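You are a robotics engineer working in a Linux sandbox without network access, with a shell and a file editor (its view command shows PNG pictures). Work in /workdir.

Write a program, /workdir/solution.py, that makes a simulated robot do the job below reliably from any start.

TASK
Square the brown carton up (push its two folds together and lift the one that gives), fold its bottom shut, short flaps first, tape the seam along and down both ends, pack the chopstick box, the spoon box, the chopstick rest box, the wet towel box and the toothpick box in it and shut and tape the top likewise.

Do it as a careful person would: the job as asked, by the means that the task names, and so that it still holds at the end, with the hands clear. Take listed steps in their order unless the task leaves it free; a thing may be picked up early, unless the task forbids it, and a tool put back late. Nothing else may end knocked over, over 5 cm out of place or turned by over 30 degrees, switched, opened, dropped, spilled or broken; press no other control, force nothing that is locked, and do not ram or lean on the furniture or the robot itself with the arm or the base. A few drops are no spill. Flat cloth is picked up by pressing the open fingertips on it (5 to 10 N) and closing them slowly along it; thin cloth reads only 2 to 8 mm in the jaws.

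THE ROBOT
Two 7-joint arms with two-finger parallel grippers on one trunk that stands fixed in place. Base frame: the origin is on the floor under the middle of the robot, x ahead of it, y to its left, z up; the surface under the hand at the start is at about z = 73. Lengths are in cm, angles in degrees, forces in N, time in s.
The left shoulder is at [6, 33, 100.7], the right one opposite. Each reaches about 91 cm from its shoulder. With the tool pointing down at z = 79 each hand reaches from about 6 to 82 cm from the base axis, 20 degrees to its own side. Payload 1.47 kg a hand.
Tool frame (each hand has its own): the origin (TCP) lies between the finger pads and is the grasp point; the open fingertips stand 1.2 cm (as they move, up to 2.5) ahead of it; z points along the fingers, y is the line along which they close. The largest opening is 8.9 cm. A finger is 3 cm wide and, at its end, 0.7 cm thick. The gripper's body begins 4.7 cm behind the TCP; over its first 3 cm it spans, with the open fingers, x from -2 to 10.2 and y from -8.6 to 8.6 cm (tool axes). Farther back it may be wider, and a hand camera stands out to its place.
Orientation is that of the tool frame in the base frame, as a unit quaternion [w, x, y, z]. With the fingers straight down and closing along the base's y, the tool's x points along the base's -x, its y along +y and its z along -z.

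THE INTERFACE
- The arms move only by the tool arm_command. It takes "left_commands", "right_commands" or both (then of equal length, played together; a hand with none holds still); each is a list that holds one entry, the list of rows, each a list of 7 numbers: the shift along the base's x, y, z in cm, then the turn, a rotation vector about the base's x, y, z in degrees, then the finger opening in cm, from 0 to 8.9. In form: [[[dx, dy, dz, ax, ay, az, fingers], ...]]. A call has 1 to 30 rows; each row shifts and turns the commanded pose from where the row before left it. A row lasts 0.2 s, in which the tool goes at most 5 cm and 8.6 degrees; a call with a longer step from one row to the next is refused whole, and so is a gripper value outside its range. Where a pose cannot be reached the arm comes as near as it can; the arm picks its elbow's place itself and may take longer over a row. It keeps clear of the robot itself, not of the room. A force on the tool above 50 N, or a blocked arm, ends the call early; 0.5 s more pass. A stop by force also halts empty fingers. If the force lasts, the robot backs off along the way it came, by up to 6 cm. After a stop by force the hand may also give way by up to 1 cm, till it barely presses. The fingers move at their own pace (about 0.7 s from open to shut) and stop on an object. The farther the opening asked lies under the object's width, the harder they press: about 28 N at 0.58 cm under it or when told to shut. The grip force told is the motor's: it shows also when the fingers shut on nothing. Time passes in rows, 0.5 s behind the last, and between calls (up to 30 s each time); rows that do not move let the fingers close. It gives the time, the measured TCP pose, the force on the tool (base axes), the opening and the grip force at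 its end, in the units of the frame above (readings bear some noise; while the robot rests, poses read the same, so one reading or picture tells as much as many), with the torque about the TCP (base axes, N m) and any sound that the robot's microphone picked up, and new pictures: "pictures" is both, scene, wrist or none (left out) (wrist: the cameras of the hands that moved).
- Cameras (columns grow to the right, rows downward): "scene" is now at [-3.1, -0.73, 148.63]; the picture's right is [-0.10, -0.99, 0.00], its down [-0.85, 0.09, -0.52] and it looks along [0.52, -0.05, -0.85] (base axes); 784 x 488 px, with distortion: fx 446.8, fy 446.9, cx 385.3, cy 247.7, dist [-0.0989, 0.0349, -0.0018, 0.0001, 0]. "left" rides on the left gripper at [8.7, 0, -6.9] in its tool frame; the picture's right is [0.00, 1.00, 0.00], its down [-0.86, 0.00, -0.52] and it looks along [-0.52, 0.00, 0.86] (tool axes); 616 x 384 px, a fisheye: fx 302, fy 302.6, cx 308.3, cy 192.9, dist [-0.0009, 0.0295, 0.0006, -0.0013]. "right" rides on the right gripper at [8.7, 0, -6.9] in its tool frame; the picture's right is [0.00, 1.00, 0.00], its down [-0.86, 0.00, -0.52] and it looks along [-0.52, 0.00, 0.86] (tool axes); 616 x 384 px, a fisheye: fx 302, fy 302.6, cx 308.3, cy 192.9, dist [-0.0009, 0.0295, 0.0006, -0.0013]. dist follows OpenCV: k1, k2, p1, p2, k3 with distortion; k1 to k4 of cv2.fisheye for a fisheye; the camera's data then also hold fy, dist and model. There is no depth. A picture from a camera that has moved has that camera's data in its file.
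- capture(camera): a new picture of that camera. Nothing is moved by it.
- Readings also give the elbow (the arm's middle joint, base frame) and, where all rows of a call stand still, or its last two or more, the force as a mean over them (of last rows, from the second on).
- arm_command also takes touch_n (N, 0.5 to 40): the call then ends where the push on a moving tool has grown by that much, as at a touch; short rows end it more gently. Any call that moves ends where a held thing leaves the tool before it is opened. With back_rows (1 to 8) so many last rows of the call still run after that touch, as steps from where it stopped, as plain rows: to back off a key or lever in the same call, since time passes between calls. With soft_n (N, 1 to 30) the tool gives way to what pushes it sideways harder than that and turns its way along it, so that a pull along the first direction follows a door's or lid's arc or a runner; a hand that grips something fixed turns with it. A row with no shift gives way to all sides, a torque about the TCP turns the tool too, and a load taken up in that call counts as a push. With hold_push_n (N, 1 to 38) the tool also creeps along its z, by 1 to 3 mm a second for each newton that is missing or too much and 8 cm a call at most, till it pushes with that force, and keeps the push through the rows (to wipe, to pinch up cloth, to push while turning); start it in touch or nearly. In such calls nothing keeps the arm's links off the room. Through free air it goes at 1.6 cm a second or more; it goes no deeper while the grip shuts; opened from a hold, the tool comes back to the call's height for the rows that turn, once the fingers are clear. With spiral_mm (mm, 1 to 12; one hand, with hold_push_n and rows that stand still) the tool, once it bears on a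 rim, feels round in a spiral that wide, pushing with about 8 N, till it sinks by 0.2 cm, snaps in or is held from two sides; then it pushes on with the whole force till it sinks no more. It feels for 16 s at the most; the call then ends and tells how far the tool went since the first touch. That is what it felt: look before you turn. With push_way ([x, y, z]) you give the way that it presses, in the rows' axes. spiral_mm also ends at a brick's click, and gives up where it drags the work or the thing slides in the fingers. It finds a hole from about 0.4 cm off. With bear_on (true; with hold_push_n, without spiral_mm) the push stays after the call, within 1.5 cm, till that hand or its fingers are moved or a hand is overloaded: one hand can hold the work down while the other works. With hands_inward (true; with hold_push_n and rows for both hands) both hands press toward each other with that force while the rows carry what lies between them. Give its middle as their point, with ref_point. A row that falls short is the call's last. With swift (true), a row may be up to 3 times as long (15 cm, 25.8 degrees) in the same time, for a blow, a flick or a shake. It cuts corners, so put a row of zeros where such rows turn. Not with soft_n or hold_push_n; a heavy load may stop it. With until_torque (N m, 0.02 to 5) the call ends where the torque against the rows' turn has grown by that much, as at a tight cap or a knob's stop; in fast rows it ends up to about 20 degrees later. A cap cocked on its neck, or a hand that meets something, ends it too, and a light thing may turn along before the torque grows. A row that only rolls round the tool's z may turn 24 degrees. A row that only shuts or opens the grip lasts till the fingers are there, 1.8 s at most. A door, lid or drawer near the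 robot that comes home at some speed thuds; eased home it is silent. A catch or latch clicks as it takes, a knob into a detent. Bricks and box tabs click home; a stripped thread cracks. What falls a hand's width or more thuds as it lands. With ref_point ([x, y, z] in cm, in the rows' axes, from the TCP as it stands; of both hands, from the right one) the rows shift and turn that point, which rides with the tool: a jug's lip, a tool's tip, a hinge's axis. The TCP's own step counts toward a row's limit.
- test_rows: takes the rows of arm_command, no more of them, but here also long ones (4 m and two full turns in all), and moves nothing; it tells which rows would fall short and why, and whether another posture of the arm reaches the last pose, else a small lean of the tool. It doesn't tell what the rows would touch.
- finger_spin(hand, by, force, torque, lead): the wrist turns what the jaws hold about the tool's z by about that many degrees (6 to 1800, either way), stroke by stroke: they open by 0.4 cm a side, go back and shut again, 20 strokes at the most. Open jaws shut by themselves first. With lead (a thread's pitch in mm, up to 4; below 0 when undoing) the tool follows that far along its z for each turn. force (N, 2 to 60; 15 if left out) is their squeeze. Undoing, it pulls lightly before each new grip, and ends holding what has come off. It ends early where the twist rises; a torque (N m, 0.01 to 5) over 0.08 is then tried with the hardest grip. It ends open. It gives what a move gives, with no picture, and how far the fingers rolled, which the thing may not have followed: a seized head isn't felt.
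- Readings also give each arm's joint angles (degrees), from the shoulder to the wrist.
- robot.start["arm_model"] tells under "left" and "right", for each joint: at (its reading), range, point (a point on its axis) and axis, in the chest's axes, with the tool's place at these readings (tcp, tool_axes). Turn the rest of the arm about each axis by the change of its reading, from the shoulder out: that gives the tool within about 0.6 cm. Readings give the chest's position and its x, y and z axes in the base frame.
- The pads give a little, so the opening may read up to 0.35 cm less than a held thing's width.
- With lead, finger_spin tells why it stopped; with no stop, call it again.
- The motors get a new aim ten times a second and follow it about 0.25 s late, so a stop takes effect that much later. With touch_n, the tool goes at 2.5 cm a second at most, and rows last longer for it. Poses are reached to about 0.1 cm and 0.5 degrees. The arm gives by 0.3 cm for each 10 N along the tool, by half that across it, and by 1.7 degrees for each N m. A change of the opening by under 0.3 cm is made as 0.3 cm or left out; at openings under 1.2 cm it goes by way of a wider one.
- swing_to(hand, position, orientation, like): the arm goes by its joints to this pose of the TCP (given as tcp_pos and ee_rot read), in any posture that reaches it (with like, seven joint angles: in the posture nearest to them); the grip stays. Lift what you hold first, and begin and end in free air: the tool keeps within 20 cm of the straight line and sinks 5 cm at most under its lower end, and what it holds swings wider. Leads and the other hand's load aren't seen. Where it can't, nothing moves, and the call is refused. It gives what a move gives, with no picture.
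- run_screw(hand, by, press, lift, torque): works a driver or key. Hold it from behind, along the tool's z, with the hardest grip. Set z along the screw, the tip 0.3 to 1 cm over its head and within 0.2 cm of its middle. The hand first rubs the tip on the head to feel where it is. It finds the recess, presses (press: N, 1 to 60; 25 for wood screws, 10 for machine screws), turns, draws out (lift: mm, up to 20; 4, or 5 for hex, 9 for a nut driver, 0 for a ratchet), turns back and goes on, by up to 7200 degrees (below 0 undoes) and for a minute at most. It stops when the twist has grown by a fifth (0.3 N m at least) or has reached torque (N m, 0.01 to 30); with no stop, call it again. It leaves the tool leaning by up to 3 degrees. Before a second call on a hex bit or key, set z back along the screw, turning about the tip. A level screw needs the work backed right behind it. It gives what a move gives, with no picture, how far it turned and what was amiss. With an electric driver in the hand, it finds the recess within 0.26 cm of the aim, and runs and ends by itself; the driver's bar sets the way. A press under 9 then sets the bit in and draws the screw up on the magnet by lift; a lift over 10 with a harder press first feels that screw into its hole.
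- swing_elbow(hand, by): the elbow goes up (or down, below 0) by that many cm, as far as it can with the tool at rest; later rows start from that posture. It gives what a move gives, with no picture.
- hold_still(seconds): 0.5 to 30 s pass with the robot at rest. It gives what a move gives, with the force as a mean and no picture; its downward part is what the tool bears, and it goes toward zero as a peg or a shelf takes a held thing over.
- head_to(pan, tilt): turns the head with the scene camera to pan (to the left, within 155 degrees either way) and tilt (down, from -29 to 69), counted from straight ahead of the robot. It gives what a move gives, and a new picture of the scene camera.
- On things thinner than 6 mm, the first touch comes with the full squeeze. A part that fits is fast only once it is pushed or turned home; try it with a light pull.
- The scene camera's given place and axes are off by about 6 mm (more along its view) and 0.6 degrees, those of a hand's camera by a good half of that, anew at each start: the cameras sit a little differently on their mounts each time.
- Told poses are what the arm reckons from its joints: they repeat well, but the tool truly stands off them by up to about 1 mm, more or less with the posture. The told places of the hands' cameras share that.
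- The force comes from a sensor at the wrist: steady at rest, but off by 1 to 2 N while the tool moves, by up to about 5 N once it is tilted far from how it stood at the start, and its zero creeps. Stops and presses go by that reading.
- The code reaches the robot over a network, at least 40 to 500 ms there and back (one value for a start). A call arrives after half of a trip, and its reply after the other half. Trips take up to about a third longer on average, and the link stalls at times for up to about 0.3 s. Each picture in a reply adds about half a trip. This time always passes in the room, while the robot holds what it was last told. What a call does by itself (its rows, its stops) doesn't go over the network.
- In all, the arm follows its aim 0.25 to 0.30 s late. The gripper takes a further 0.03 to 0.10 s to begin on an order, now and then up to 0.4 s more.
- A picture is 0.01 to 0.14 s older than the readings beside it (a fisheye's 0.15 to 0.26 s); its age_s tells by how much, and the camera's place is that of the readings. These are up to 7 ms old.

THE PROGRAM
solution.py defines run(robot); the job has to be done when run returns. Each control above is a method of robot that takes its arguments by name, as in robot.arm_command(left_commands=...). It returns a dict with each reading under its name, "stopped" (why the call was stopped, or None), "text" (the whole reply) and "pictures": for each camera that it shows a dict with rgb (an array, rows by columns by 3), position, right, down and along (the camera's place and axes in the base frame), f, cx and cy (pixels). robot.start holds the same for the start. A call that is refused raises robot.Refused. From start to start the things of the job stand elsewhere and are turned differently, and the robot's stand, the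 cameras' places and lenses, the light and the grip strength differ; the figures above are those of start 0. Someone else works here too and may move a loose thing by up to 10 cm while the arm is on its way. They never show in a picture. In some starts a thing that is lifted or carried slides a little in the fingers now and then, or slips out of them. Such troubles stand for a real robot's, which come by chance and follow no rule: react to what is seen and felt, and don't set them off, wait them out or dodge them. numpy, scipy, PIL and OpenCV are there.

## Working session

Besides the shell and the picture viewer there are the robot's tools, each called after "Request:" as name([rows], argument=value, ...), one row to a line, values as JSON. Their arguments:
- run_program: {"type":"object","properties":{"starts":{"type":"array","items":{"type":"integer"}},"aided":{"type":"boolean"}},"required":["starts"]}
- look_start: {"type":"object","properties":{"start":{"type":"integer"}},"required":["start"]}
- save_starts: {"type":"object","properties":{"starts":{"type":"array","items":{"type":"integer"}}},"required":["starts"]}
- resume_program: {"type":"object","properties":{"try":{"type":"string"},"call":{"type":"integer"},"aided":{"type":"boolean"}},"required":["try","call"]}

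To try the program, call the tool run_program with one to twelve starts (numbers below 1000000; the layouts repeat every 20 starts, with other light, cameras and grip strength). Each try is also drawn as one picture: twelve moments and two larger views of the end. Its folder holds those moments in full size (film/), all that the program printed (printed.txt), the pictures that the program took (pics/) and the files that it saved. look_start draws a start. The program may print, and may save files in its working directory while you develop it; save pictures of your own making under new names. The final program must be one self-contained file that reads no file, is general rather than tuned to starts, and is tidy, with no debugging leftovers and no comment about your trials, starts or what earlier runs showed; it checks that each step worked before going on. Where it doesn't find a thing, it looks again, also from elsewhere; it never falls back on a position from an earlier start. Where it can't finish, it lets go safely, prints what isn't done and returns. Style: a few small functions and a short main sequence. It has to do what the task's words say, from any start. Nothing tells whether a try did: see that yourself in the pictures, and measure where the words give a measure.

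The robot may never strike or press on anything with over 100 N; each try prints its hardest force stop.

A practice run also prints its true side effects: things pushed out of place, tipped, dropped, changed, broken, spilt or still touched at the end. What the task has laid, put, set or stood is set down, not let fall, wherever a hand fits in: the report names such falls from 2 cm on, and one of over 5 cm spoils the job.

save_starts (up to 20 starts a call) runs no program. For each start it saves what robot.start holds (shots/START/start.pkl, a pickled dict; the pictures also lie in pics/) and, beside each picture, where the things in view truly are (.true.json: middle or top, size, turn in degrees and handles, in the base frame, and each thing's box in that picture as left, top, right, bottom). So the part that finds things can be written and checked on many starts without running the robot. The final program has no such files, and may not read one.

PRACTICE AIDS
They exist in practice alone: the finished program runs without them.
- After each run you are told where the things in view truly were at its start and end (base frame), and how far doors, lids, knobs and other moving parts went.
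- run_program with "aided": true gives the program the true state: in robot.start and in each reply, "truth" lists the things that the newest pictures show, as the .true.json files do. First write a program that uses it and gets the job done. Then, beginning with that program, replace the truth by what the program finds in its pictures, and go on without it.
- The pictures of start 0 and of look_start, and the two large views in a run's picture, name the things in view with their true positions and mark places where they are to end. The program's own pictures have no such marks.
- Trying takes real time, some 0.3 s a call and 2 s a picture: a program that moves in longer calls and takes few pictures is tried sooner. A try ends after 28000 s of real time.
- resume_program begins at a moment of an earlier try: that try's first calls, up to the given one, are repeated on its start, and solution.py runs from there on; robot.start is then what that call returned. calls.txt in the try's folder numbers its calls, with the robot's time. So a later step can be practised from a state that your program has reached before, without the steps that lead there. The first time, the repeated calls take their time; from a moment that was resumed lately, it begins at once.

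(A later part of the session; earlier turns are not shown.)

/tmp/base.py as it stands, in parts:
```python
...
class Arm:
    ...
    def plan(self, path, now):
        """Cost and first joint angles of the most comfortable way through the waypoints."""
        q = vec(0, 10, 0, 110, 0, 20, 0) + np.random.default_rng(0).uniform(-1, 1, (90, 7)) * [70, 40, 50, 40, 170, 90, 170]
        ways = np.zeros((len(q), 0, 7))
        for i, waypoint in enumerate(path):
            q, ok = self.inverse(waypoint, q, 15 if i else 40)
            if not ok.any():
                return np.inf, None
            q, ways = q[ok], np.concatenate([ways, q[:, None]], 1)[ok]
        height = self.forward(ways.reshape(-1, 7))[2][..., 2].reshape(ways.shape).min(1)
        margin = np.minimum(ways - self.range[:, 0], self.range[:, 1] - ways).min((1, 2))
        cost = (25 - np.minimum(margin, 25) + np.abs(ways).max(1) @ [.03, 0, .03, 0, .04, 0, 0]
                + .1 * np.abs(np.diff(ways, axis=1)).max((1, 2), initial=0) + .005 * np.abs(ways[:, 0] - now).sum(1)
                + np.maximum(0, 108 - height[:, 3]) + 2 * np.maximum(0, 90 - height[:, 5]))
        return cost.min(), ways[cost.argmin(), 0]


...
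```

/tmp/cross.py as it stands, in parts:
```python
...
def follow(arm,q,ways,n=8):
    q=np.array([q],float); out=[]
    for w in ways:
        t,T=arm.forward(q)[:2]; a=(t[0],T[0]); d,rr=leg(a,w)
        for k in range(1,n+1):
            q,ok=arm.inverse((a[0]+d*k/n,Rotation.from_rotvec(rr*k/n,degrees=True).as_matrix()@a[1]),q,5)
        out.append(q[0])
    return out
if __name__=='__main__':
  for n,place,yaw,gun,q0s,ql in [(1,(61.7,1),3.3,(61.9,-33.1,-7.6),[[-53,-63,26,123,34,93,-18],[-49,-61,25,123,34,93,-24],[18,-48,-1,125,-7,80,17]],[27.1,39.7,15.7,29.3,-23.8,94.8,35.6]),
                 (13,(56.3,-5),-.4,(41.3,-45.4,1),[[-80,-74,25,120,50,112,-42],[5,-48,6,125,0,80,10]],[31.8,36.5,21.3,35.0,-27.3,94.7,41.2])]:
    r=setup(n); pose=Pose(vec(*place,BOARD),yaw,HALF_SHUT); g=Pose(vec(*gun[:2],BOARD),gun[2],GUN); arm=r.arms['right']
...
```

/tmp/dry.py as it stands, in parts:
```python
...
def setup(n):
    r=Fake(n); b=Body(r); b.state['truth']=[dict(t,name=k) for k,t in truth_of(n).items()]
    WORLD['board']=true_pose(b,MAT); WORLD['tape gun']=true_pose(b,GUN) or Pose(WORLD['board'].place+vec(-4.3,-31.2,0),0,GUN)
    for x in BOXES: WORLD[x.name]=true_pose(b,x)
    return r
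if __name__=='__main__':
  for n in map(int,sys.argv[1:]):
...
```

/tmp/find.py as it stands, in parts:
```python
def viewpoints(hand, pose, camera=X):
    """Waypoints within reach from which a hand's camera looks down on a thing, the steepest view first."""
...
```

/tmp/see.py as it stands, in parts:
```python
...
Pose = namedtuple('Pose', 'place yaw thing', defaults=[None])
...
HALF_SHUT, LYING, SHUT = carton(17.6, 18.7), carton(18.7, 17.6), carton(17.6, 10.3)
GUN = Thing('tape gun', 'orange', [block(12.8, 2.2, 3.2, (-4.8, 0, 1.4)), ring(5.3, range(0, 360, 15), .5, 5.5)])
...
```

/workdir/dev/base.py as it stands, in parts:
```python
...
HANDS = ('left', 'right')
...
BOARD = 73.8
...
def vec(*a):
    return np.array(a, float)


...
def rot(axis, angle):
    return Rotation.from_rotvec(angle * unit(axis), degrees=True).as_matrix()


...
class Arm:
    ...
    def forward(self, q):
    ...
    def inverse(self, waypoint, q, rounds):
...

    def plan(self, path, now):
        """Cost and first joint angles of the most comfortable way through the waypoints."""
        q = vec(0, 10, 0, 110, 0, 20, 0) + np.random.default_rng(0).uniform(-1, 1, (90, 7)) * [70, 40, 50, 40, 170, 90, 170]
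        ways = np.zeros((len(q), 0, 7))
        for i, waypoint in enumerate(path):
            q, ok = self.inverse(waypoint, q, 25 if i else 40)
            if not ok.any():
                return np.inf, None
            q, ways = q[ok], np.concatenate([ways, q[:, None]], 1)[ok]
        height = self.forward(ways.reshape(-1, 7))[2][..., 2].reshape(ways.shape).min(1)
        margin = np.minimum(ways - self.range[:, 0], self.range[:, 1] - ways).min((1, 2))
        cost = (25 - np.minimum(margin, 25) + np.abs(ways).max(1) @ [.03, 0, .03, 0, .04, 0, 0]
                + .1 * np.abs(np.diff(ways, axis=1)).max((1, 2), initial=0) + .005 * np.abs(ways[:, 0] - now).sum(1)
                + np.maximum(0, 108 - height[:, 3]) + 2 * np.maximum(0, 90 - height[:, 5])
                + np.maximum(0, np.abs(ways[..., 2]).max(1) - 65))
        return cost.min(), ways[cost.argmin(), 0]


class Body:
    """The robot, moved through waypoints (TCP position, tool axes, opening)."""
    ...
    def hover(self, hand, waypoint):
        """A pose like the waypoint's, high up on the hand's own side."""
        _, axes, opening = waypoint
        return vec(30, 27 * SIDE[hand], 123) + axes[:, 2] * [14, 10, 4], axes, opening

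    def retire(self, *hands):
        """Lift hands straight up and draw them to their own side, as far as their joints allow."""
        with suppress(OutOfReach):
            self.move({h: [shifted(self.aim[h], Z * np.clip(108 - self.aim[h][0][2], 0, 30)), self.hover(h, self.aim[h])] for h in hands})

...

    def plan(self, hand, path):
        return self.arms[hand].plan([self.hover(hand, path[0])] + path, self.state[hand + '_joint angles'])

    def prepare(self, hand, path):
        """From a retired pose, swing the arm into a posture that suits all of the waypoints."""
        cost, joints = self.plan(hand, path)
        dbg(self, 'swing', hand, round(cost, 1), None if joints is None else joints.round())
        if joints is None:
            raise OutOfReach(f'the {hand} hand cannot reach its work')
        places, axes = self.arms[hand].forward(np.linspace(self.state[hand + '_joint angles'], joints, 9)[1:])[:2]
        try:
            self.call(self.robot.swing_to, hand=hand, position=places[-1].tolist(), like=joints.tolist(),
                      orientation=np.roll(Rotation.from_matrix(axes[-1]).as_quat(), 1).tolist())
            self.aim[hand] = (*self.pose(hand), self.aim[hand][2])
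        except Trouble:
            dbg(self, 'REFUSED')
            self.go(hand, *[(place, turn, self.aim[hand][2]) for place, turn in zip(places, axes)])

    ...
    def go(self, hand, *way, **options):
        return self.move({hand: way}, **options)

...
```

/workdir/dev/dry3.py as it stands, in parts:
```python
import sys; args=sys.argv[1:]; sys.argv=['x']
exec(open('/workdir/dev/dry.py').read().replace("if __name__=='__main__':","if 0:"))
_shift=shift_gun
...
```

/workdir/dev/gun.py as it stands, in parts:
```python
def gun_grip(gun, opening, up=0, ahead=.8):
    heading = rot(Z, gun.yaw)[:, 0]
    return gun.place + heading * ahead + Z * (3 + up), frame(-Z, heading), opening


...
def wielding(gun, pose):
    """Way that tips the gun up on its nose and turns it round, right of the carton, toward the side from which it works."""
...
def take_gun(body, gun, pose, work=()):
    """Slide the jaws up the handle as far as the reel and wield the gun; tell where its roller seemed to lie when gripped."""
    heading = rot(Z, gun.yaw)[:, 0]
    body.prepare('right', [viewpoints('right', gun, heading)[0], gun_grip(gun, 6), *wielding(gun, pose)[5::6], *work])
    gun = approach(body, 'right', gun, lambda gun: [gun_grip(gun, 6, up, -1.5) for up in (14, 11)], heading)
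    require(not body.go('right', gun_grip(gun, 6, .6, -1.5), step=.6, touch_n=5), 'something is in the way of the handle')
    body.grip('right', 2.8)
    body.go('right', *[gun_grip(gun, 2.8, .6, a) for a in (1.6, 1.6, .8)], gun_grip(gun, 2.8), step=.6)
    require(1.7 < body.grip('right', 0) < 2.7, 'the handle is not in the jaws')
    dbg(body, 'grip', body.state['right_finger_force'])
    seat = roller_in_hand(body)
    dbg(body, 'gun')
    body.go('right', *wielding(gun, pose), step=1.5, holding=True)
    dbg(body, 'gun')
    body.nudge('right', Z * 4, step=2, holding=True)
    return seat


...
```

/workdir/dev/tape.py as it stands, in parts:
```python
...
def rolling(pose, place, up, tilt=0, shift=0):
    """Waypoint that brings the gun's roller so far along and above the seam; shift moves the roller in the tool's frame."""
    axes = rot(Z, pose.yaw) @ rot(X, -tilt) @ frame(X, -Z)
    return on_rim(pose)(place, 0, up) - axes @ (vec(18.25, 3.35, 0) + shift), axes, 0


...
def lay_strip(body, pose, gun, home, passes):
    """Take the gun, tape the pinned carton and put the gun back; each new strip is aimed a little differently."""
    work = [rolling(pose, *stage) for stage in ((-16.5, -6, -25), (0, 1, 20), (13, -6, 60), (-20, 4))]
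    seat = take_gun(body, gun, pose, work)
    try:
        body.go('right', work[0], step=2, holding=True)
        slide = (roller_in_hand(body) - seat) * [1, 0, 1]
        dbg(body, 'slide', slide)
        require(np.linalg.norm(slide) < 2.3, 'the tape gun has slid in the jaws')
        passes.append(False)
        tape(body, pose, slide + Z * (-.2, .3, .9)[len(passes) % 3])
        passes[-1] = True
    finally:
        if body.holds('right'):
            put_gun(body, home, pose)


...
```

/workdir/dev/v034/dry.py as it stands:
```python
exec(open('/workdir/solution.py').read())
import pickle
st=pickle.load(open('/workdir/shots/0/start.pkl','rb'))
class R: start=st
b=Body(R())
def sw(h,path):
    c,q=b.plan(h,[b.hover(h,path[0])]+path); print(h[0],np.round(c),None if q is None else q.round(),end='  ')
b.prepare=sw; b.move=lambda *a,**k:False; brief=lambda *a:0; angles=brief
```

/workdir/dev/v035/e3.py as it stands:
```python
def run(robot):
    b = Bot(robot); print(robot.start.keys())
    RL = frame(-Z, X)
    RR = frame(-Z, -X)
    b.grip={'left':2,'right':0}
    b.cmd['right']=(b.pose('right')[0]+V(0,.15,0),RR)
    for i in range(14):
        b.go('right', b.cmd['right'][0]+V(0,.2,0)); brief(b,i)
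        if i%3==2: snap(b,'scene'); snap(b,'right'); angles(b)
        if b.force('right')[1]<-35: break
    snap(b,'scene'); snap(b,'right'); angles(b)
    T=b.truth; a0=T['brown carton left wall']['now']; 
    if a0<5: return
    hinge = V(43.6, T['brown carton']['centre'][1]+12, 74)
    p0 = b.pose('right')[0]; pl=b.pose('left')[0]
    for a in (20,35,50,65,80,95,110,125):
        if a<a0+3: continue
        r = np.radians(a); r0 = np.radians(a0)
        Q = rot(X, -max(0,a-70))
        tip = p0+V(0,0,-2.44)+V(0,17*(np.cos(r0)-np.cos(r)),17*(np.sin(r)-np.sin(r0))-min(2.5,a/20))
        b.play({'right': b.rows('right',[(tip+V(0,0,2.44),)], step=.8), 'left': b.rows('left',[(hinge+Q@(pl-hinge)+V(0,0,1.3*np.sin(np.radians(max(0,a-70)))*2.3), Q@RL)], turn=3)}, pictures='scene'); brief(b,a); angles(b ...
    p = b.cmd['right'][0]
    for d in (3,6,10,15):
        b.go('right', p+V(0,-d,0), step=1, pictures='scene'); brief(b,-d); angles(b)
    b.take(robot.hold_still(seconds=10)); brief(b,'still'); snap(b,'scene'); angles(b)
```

```bash
cd /workdir/dev; cp v039/base.py base.py; python3 - <<'E'
s=open('base.py').read()
s=s.replace('''    def plan(self, path, now):
        """Cost and first joint angles of the most comfortable way through the waypoints."""''','''    def plan(self, path, now, swivel):
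        """Cost and first joint angles of the most comfortable way through the waypoints; swivel limits the third joint."""''')
s=s.replace("""            q, ok = self.inverse(waypoint, q, 15 if i else 40)
""","""            q, ok = self.inverse(waypoint, q, 15 if i else 40)
            ok &= np.abs(q[:, 2]) < swivel
""")
s=s.replace("""    def plan(self, hand, path):
        return self.arms[hand].plan([self.hover(hand, path[0])] + path, self.state[hand + '_joint angles'])
""","""    def plan(self, hand, path, swivel=180):
        return self.arms[hand].plan([self.hover(hand, path[0])] + path, self.state[hand + '_joint angles'], swivel)
""")
s=s.replace("def prepare(self, hand, path):","def prepare(self, hand, path, swivel=180):").replace("cost, joints = self.plan(hand, path)","cost, joints = self.plan(hand, path, swivel)")
open('base.py','w').write(s)
s=open('gun.py').read()
s=s.replace("*wielding(gun, pose)[5::6], *work])","*wielding(gun, pose)[5::6], *work], swivel=60)").replace("work=()","work")
open('gun.py','w').write(s)
s=open('tape.py').read()
s=s.replace("""    work = [rolling(pose, *stage) for stage in ((-16.5, -6, -25), (0, 1, 20), (13, -6, 60), (-20, 4))]
""","""    work = [rolling(pose, *stage) for stage in ((-20, 4), (-14, -6, -25), (0, 1, 20), (13, -6, 60))]
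""").replace("body.go('right', work[0], step=2, holding=True)","body.go('right', rolling(pose, -16.5, -6, -25), step=2, holding=True)")
open('tape.py','w').write(s)
E
cat > /tmp/gp.py <<'E'
import sys; args=sys.argv[1:]; sys.argv=['x']
exec(open('/workdir/dev/dry.py').read().replace("if __name__=='__main__':","if 0:"))
rng=np.random.default_rng(1)
for n in map(int,args):
    r=setup(n); body=Body(r); body.retire(*HANDS); board=WORLD['board']; home=WORLD['tape gun']
    place=np.clip(vec(53,0,BOARD),board.place-[7,6,0],board.place+[7.5,5,0]); out=[]
    for shape in (HALF_SHUT,SHUT):
      for k in range(5):
        e=min(k,1)
        pose=Pose(place+e*rng.uniform(-1,1,3)*[3,1.5,0]+X*2*(shape is HALF_SHUT),1.1*place[1]+e*rng.uniform(-5,5),shape); gun=Pose(home.place+e*rng.uniform(-3,3,3)*[1,1,0],home.yaw+e*rng.uniform(-12,12),GUN)
        work=[rolling(pose,*s) for s in ((-20, 4), (-14, -6, -25), (0, 1, 20), (13, -6, 60))]
        c,j=body.plan('right',[viewpoints('right',gun,rot(Z,gun.yaw)[:,0])[0],gun_grip(gun,6),*wielding(gun,pose)[5::6],*work],60)
        out.append('%2.0f/%3.0f'%(c,j[0] if j is not None else 0))
    print(n,place[:2],home.place[:2],*out)
E
(python3 /tmp/gp.py 0 1 2 3 4 5 6 7 8 9 > /tmp/d1.txt 2>&1 &) ; python3 /tmp/gp.py 10 11 12 13 14 15 16 17 18 19 > /tmp/d2.txt 2>&1; sleep 4; cat /tmp/d1.txt /tmp/d2.txt | cut -c1-160
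```

```text
0 [51.6  0. ] [ 39.8 -30.1] 27/  8 32/ 13 25/  7 23/ 10 36/  9 27/  8 30/  5 26/ 10 33/ 13 23/ 17
1 [58.9  0. ] [ 61.4 -30.2] 31/ 14 25/  8 34/ 10 27/ 14 21/ 13 31/ 14 33/ 11 31/ 17 35/ 13 33/ 11
2 [52.1 -0.2] [ 40.3 -36.4] 27/  5 22/  4 26/ -0 26/ -0 24/  3 27/  3 40/  6 30/  4 30/  4 31/  4
3 [53.  0.] [ 45.3 -35.3] 28/  5 17/  4 28/  1 inf/  0 21/  5 28/  5 24/ 12 26/  8 26/  4 41/  0
4 [51.2  0. ] [ 39.4 -35.2] 27/  5 30/  5 38/  6 28/  9 28/  1 27/ -0 30/ -1 29/  0 29/  4 27/  6
  ! start right ['call:135', 'retire:172'] [ 32.8 -24.3 117.7] [  -3.  -34.   12.  111.    7.  102. -171.] 0.0 5 4 128.0
5 [52.6  0. ] [ 41.5 -27.8] 28/ 14 21/  3 18/ 11 24/  8 27/ 13 28/  9 40/ 13 24/ 17 32/  7 35/ 14
6 [53.   5.5] [ 45.4 -19.7] 30/ 24 38/ 21 38/ 18 35/ 21 33/ 24 30/ 24 31/ 22 36/ 33 30/ 24 30/ 22
7 [52.8 -0.5] [ 41.3 -36.8] 28/  4 39/  3 26/  0 33/  3 26/ -1 28/  0 38/  6 32/ -5 26/  2 35/  4
8 [45.9  0. ] [ 34.1 -28.2] 30/  5 29/ 11 33/  1 27/ 10 33/  6 36/ 14 32/  5 35/ -8 40/ -0 34/ 12
9 [47.7  0. ] [ 35.9 -31.3] 27/  5 32/  5 30/  5 32/  5 31/  2 33/  8 34/  7 32/  9 37/ -2 32/ -7
10 [52.2  0. ] [ 40.4 -35.2] 28/  5 32/  8 24/  0 23/  5 36/  4 28/  5 30/  0 26/  5 34/  8 23/ 12
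11 [48.2  1.7] [ 36.4 -23.5] 25/ 18 27/  8 27/ 20 23/  9 28/ 13 29/ 20 32/ 24 27/ 18 29/  8 30/ 21
12 [53.  0.] [ 41.2 -31.7] 28/  8 21/  8 24/  9 24/  6 25/  6 28/  8 41/  9 30/ -3 28/  9 32/  9
13 [52.7 -6.9] [ 40.5 -42.9] 28/-16 25/-16 32/-17 43/ -4 29/-17 32/-22 31/-15 35/-22 33/-24 41/-17
14 [53.   5.6] [ 46.  -19.7] 30/ 24 33/ 21 41/ 23 31/ 23 32/ 22 30/ 24 33/ 24 32/ 27 31/ 24 24/ 34
15 [53.  0.] [ 45.1 -26.6] 28/ 14 21/  6 18/ 16 25/ 13 28/ 12 28/ 14 40/ 18 23/ 17 32/ 11 36/ 13
  ! start right ['call:135', 'retire:172'] [ 30.  -27.1 119. ] [   3.  -38.    6.  112.    4.  106. -171.] 0.0 4 4 127.0
16 [47.  0.] [ 35.  -31.5] 28/  3 31/ 12 32/  7 31/ -5 27/  5 34/  5 34/  5 30/  4 31/ 10 36/  1
17 [47.5  0. ] [ 35.7 -27.2] 27/  8 36/ 11 26/ 12 29/ 12 29/  3 33/ 14 35/ -6 34/  3 32/ 15 32/ -0
18 [57.8  0. ] [ 60.5 -27.1] 31/ 14 27/ 11 21/ 19 26/ 10 31/ 12 31/ 18 38/ 17 42/ 20 41/ 12 30/ 12
19 [47.9 -5.7] [ 36.1 -41.9] 33/-22 33/-14 33/-23 38/-18 37/-22 40/-22 41/-23 32/-15 37/-23 36/-15
```

```bash
cd /workdir/dev; python3 - <<'E'
s=open('base.py').read()
s=s.replace("""            ok &= np.abs(q[:, 2]) < swivel
""","")
s=s.replace("""+ np.maximum(0, 108 - height[:, 3]) + 2 * np.maximum(0, 90 - height[:, 5]))""","""+ np.maximum(0, 108 - height[:, 3]) + 2 * np.maximum(0, 90 - height[:, 5])
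                + 3 * np.maximum(0, np.abs(ways[..., 2]).max(1) - swivel))""")
s=s.replace("swivel limits the third joint","the third joint should stay within swivel")
open('base.py','w').write(s)
s=open('/tmp/gp.py').read()
s=s.replace("        out.append(","""        if c>50:
            path=[viewpoints('right',gun,rot(Z,gun.yaw)[:,0])[0],gun_grip(gun,6),*wielding(gun,pose)[5::6],*work]
            print('   ',n,tuple(pose)[:2],tuple(gun)[:2],[round(body.plan('right',path[:k],60)[0]) if body.plan('right',path[:k],60)[1] is not None else -1 for k in range(1,len(path)+1)])
        out.append(""").replace("range(5)","range(14)").replace("    print(n,place[:2],home.place[:2],*out)","")
open('/tmp/gp.py','w').write(s)
E
(python3 /tmp/gp.py 0 1 2 3 4 5 6 7 8 9 > /tmp/d1.txt 2>&1 &) ; python3 /tmp/gp.py 10 11 12 13 14 15 16 17 18 19 > /tmp/d2.txt 2>&1; sleep 6; cat /tmp/d1.txt /tmp/d2.txt | grep -v '!' | cut -c1-200 | head -30
```

```text
    1 (array([62.9, -1.3, 73.8]), np.float64(4.631817167397349)) (array([ 62.9, -31.2,  73.8]), -2.718466243875323) [6, 6, 6, 6, 7, 8, 14, 34, 189, 190, 190]
    1 (array([61.6, -0.7, 73.8]), np.float64(4.4700616873569015)) (array([ 62.3, -29.7,  73.8]), -10.747769816564455) [6, 6, 6, 6, 7, 8, 14, 31, 224, 224, 229]
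    19 (array([47.7, -6.9, 73.8]), np.float64(-9.911470288127957)) (array([ 38.6, -40.5,  73.8]), -10.301354456839363) [10, 13, 13, 13, 14, 15, 21, 30, 42, 61, 61]
    19 (array([45.6, -6.4, 73.8]), np.float64(-10.208237548654132)) (array([ 35.3, -43.8,  73.8]), -9.102825527524505) [12, 16, 16, 16, 16, 17, 23, 33, 86, 109, 241]
    19 (array([45.6, -4.7, 73.8]), np.float64(-10.155538240801741)) (array([ 38.1, -39.1,  73.8]), -10.248902696104981) [10, 14, 14, 14, 14, 16, 21, 31, 55, 120, 254]
    19 (array([45.7, -6.8, 73.8]), np.float64(-6.464546835204764)) (array([ 33.4, -40.1,  73.8]), -7.313411132215361) [15, 18, 18, 18, 19, 20, 26, 33, 101, 103, 239]
    19 (array([45.5, -5.5, 73.8]), np.float64(-5.442424820686765)) (array([ 34.5, -40.1,  73.8]), 2.0465484710117323) [14, 17, 17, 17, 18, 19, 24, 32, 43, 107, 255]
    19 (array([45.7, -7.1, 73.8]), np.float64(-10.96642035358418)) (array([ 33.4, -42.1,  73.8]), 0.9945562848406553) [14, 17, 17, 17, 18, 19, 25, 33, 93, 108, 237]
    19 (array([46.5, -5.2, 73.8]), np.float64(-7.785037421802617)) (array([ 36.4, -41.6,  73.8]), 5.709791076064583) [11, 15, 15, 15, 15, 17, 21, 30, 41, 57, 58]
```

```bash
cd /workdir/dev; cat > /tmp/gp2.py <<'E'
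import sys; ARGS=sys.argv[1:]; sys.argv=['x']
exec(open('/tmp/cross.py').read().replace("if __name__=='__main__':\n  for n,place","if 0:\n  for n,place"))
rng=np.random.default_rng(1)
for n in map(int,ARGS):
    r=setup(n); body=Body(r); body.retire(*HANDS); board=WORLD['board']; home=WORLD['tape gun']; arm=r.arms['right']
    place=np.clip(vec(53,0,BOARD),board.place-[7,6,0],board.place+[7.5,5,0]); out=[]
    for shape in (SHUT,):
      for k in range(8):
        e=min(k,1)
        pose=Pose(place+e*rng.uniform(-1,1,3)*[3,1.5,0]+X*2*(shape is HALF_SHUT),1.1*place[1]+e*rng.uniform(-5,5),shape); gun=Pose(home.place+e*rng.uniform(-3,3,3)*[1,1,0],home.yaw+e*rng.uniform(-12,12),GUN)
        out=[]
        for w0 in ((-14,-6,-25),(-12,0,-25),(-12,2,-15)):
            work=[rolling(pose,*s) for s in ((-20, 4), w0, (0, 1, 20), (13, -6, 60))]
            v=viewpoints('right',gun,rot(Z,gun.yaw)[:,0])[0]
            c,j=body.plan('right',[v,gun_grip(gun,6),*wielding(gun,pose)[5::6],*work],60)
            if j is None: out.append('inf'); continue
            ways=[v,gun_grip(gun,6),*wielding(gun,pose)[1::2],*[rolling(pose,*s) for s in ((-16.5,-6,-25),(-12.5,-6,-25),(-12.5,0,-25),(-2,1.2,15),(10,1.2,50),(12.5,-6,60))]]
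            qs=follow(arm,j,ways,5); t,T=arm.forward(np.array(qs))[:2]; miss=[np.linalg.norm(a-w[0]) for a,w in zip(t,ways)]
            out.append('%3.0f J1 %3.0f J3 %3.0f miss %.1f %.1f |'%(c,j[0],np.abs(np.array(qs)[:,2]).max(),miss[-6],max(miss[-5:])))
        print(n,pose.place[:2],round(pose.yaw),*out)
E
(python3 /tmp/gp2.py 1 8 > /tmp/d1.txt 2>&1 &) ; python3 /tmp/gp2.py 19 13 > /tmp/d2.txt 2>&1; sleep 3; cat /tmp/d1.txt /tmp/d2.txt | grep -v '!' | cut -c1-200 | head -40
```

```text
1 [58.9  0. ] 0  31 J1  14 J3  19 miss 0.0 0.0 |  27 J1   5 J3  28 miss 0.0 0.0 |  25 J1  14 J3  19 miss 0.0 0.0 |
1 [59.2 -1.4] 0  35 J1  13 J3  23 miss 0.0 0.0 |  30 J1   5 J3  32 miss 0.0 0.0 |  30 J1  13 J3  23 miss 0.0 0.0 |
1 [56.7 -0.3] -2  26 J1  10 J3  17 miss 0.0 0.0 |  20 J1   0 J3  27 miss 0.0 0.0 |  18 J1  10 J3  17 miss 0.0 0.0 |
1 [61.7  0.7] -2  32 J1  18 J3  18 miss 0.0 0.0 |  28 J1  10 J3  26 miss 0.0 0.0 |  26 J1  18 J3  18 miss 0.0 0.0 |
1 [59.6  0.8] 4  39 J1  16 J3  17 miss 0.6 0.0 |  34 J1   9 J3  25 miss 0.8 0.0 |  34 J1  18 J3  16 miss 0.6 0.0 |
1 [59.7  1.1] -2  29 J1  16 J3  12 miss 0.0 0.0 |  24 J1   5 J3  23 miss 0.0 0.0 |  22 J1  11 J3  17 miss 0.0 0.0 |
1 [56.8  1. ] 3  35 J1  18 J3  23 miss 0.0 0.0 |  30 J1   9 J3  32 miss 0.0 0.0 |  29 J1  22 J3  19 miss 0.0 0.0 |
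1 [61.   1.1] 0  33 J1  10 J3  14 miss 0.0 0.0 |  28 J1   7 J3  17 miss 0.0 0.0 |  26 J1   7 J3  17 miss 0.0 0.0 |
8 [45.9  0. ] 0  36 J1  14 J3  29 miss 0.0 0.0 |  33 J1  -4 J3  55 miss 0.0 0.0 |  28 J1  -0 J3  49 miss 0.0 0.0 |
8 [48.3 -0.2] -5  33 J1  21 J3  20 miss 0.0 0.0 |  30 J1   5 J3  44 miss 0.0 0.0 |  26 J1   5 J3  44 miss 0.0 0.0 |
8 [46.9 -0.8] -3  36 J1   0 J3  41 miss 0.0 0.0 |  33 J1  -5 J3  51 miss 0.0 0.0 |  29 J1   0 J3  41 miss 0.0 0.0 |
8 [45.2 -0.5] -3  39 J1   4 J3  37 miss 0.5 0.0 |  36 J1  -4 J3  50 miss 0.1 0.0 |  31 J1  -1 J3  45 miss 0.3 0.0 |
8 [43.5  0.4] 2  39 J1  15 J3  29 miss 0.0 0.0 |  35 J1  -3 J3  55 miss 0.0 0.0 |  31 J1   2 J3  47 miss 0.0 0.0 |
8 [47.8 -0.5] -3  34 J1   1 J3  41 miss 0.0 0.0 |  31 J1  -6 J3  54 miss 0.0 0.0 |  27 J1   0 J3  42 miss 0.0 0.0 |
8 [44.4  0.8] -4  38 J1  13 J3  30 miss 1.1 0.0 |  35 J1  -1 J3  52 miss 0.4 0.0 |  31 J1   3 J3  45 miss 0.7 0.0 |
8 [46.4  1. ] -1  35 J1  10 J3  30 miss 0.0 0.0 |  31 J1  -5 J3  55 miss 0.0 0.0 |  27 J1   1 J3  43 miss 0.0 0.0 |
19 [47.9 -5.7] -6  40 J1 -22 J3  60 miss 0.0 0.0 |  37 J1 -16 J3  48 miss 0.0 0.0 |  32 J1 -13 J3  45 miss 0.0 0.0 |
19 [48.2 -7.1] -6  40 J1 -16 J3  50 miss 0.0 0.0 |  37 J1 -16 J3  50 miss 0.0 0.0 |  33 J1  -9 J3  41 miss 0.0 0.0 |
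19 [45.7 -6. ] -9 248 J1 -42 J3 120 miss 2.9 0.0 |  41 J1 -17 J3 134 miss 5.2 0.5 |  37 J1 -11 J3 136 miss 5.7 0.9 |
19 [50.7 -5. ] -9  35 J1 -16 J3  51 miss 0.0 0.0 |  32 J1 -16 J3  51 miss 0.0 0.0 |  28 J1 -12 J3  42 miss 0.0 0.0 |
19 [48.6 -4.9] -2  36 J1 -17 J3  46 miss 0.0 0.0 |  33 J1 -17 J3  46 miss 0.0 0.0 |  30 J1 -15 J3  43 miss 0.0 0.0 |
19 [48.7 -4.6] -9  38 J1 -15 J3  48 miss 0.0 0.0 |  35 J1 -15 J3  48 miss 0.0 0.0 |  31 J1 -12 J3  43 miss 0.0 0.0 |
19 [45.8 -4.7] -3  42 J1 -11 J3  44 miss 1.4 0.0 |  39 J1 -17 J3  52 miss 1.2 0.0 |  35 J1 -12 J3  46 miss 1.3 0.0 |
19 [50.  -4.6] -7  35 J1 -15 J3  41 miss 0.0 0.0 |  32 J1 -24 J3  57 miss 0.0 0.0 |  28 J1 -15 J3  41 miss 0.0 0.0 |
13 [52.7 -6.9] -8  32 J1 -22 J3  59 miss 0.0 0.0 |  29 J1 -22 J3  59 miss 0.0 0.0 |  26 J1 -16 J3  45 miss 0.0 0.0 |
13 [55.1 -7.1] -12  30 J1 -15 J3  46 miss 0.0 0.0 |  27 J1 -19 J3  54 miss 0.0 0.0 |  23 J1 -15 J3  46 miss 0.0 0.0 |
13 [53.7 -7.7] -10  32 J1 -26 J3  64 miss 0.0 0.0 |  29 J1 -23 J3  58 miss 0.0 0.0 |  26 J1 -16 J3  43 miss 0.0 0.0 |
13 [52.  -7.4] -11  35 J1 -25 J3  59 miss 0.0 0.0 |  32 J1 -24 J3  58 miss 0.0 0.0 |  29 J1 -16 J3  40 miss 0.0 0.0 |
13 [50.3 -6.5] -5  35 J1 -22 J3  58 miss 0.0 0.0 |  33 J1 -15 J3  46 miss 0.0 0.0 |  29 J1 -15 J3  46 miss 0.0 0.0 |
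13 [54.6 -7.4] -11  31 J1 -24 J3  61 miss 0.0 0.0 |  28 J1 -17 J3  46 miss 0.0 0.0 |  24 J1 -17 J3  46 miss 0.0 0.0 |
13 [51.2 -6.1] -11  36 J1 -23 J3  60 miss 0.0 0.0 |  33 J1 -16 J3  46 miss 0.0 0.0 |  29 J1 -16 J3  46 miss 0.0 0.0 |
13 [53.2 -5.9] -9  31 J1 -23 J3  60 miss 0.0 0.0 |  29 J1 -16 J3  45 miss 0.0 0.0 |  25 J1 -16 J3  45 miss 0.0 0.0 |
```

```bash
cd /workdir/dev; sed -i 's/(-14, -6, -25), (0, 1, 20), (13, -6, 60))\]/(-12, 2, -15), (0, 1, 20), (13, -6, 60))]/' tape.py; grep -n 'work' tape.py gun.py | cut -c1-190; (timeout 570 python3 /tmp/post.py 0 1 2 3 4 5 6 7 8 9 > /tmp/d1.txt 2>&1 &) ; timeout 570 python3 /tmp/post.py 10 11 12 13 14 15 16 17 18 19 > /tmp/d2.txt 2>&1; sleep 8; cat /tmp/d1.txt /tmp/d2.txt | grep -v -E 'packed|^ *$' | cut -c1-160 > /tmp/after.txt; diff <(sed -E 's/ [0-9]+\.[0-9] \[/ [/' /tmp/before.txt | grep -v -E 'seal|look_round') <(sed -E 's/ [0-9]+\.[0-9] \[/ [/' /tmp/after.txt| grep -v -E 'seal|look_round') | grep -c -E '^[<>]'; grep -E '!|TROUBLE|take_gun' /tmp/after.txt | head -20; sh mk.sh
```

```text
tape.py:95:    work = [rolling(pose, *stage) for stage in ((-20, 4), (-12, 2, -15), (0, 1, 20), (13, -6, 60))]
tape.py:96:    seat = take_gun(body, gun, pose, work)
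gun.py:15:    """Way that tips the gun up on its nose and turns it round, right of the carton, toward the side from which it works."""
gun.py:38:def take_gun(body, gun, pose, work):
gun.py:41:    body.prepare('right', [viewpoints('right', gun, heading)[0], gun_grip(gun, 6), *wielding(gun, pose)[5::6], *work], swivel=60)
0
  ! look_round  right ['call:135', 'retire:172'] [ 32.8 -24.3 117.7] [  -3.  -34.   12.  111.    7.  102. -171.] 0.0 5 4 128.0
  ! look_round  right ['call:135', 'retire:172'] [ 30.  -27.1 119. ] [   3.  -38.    6.  112.    4.  106. -171.] 0.0 4 4 127.0
  ! seal SHUT right ['call:135', 'lay_strip:987'] [ 44.9 -32.8  93.2] [   1.  -20.    9.  179. -163.   69.   22.] 0.0 11 2 130.0
  ! seal SHUT right ['call:135', 'tape:931'] [ 44.8 -31.1  93.2] [   5.  -19.   11.  178. -156.   70.   20.] 0.0 6 3 130.0
  ! seal SHUT right ['call:135', 'nudge:242'] [ 44.9 -30.1  93.2] [   7.  -18.   12.  178. -153.   70.   19.] 0.0 3 3 130.0
  ! seal SHUT right ['call:135', 'roll:921'] [ 44.9 -30.1  94.7] [   7.  -24.   12.  178. -153.   65.   18.] 0.0 3 3 130.0
```

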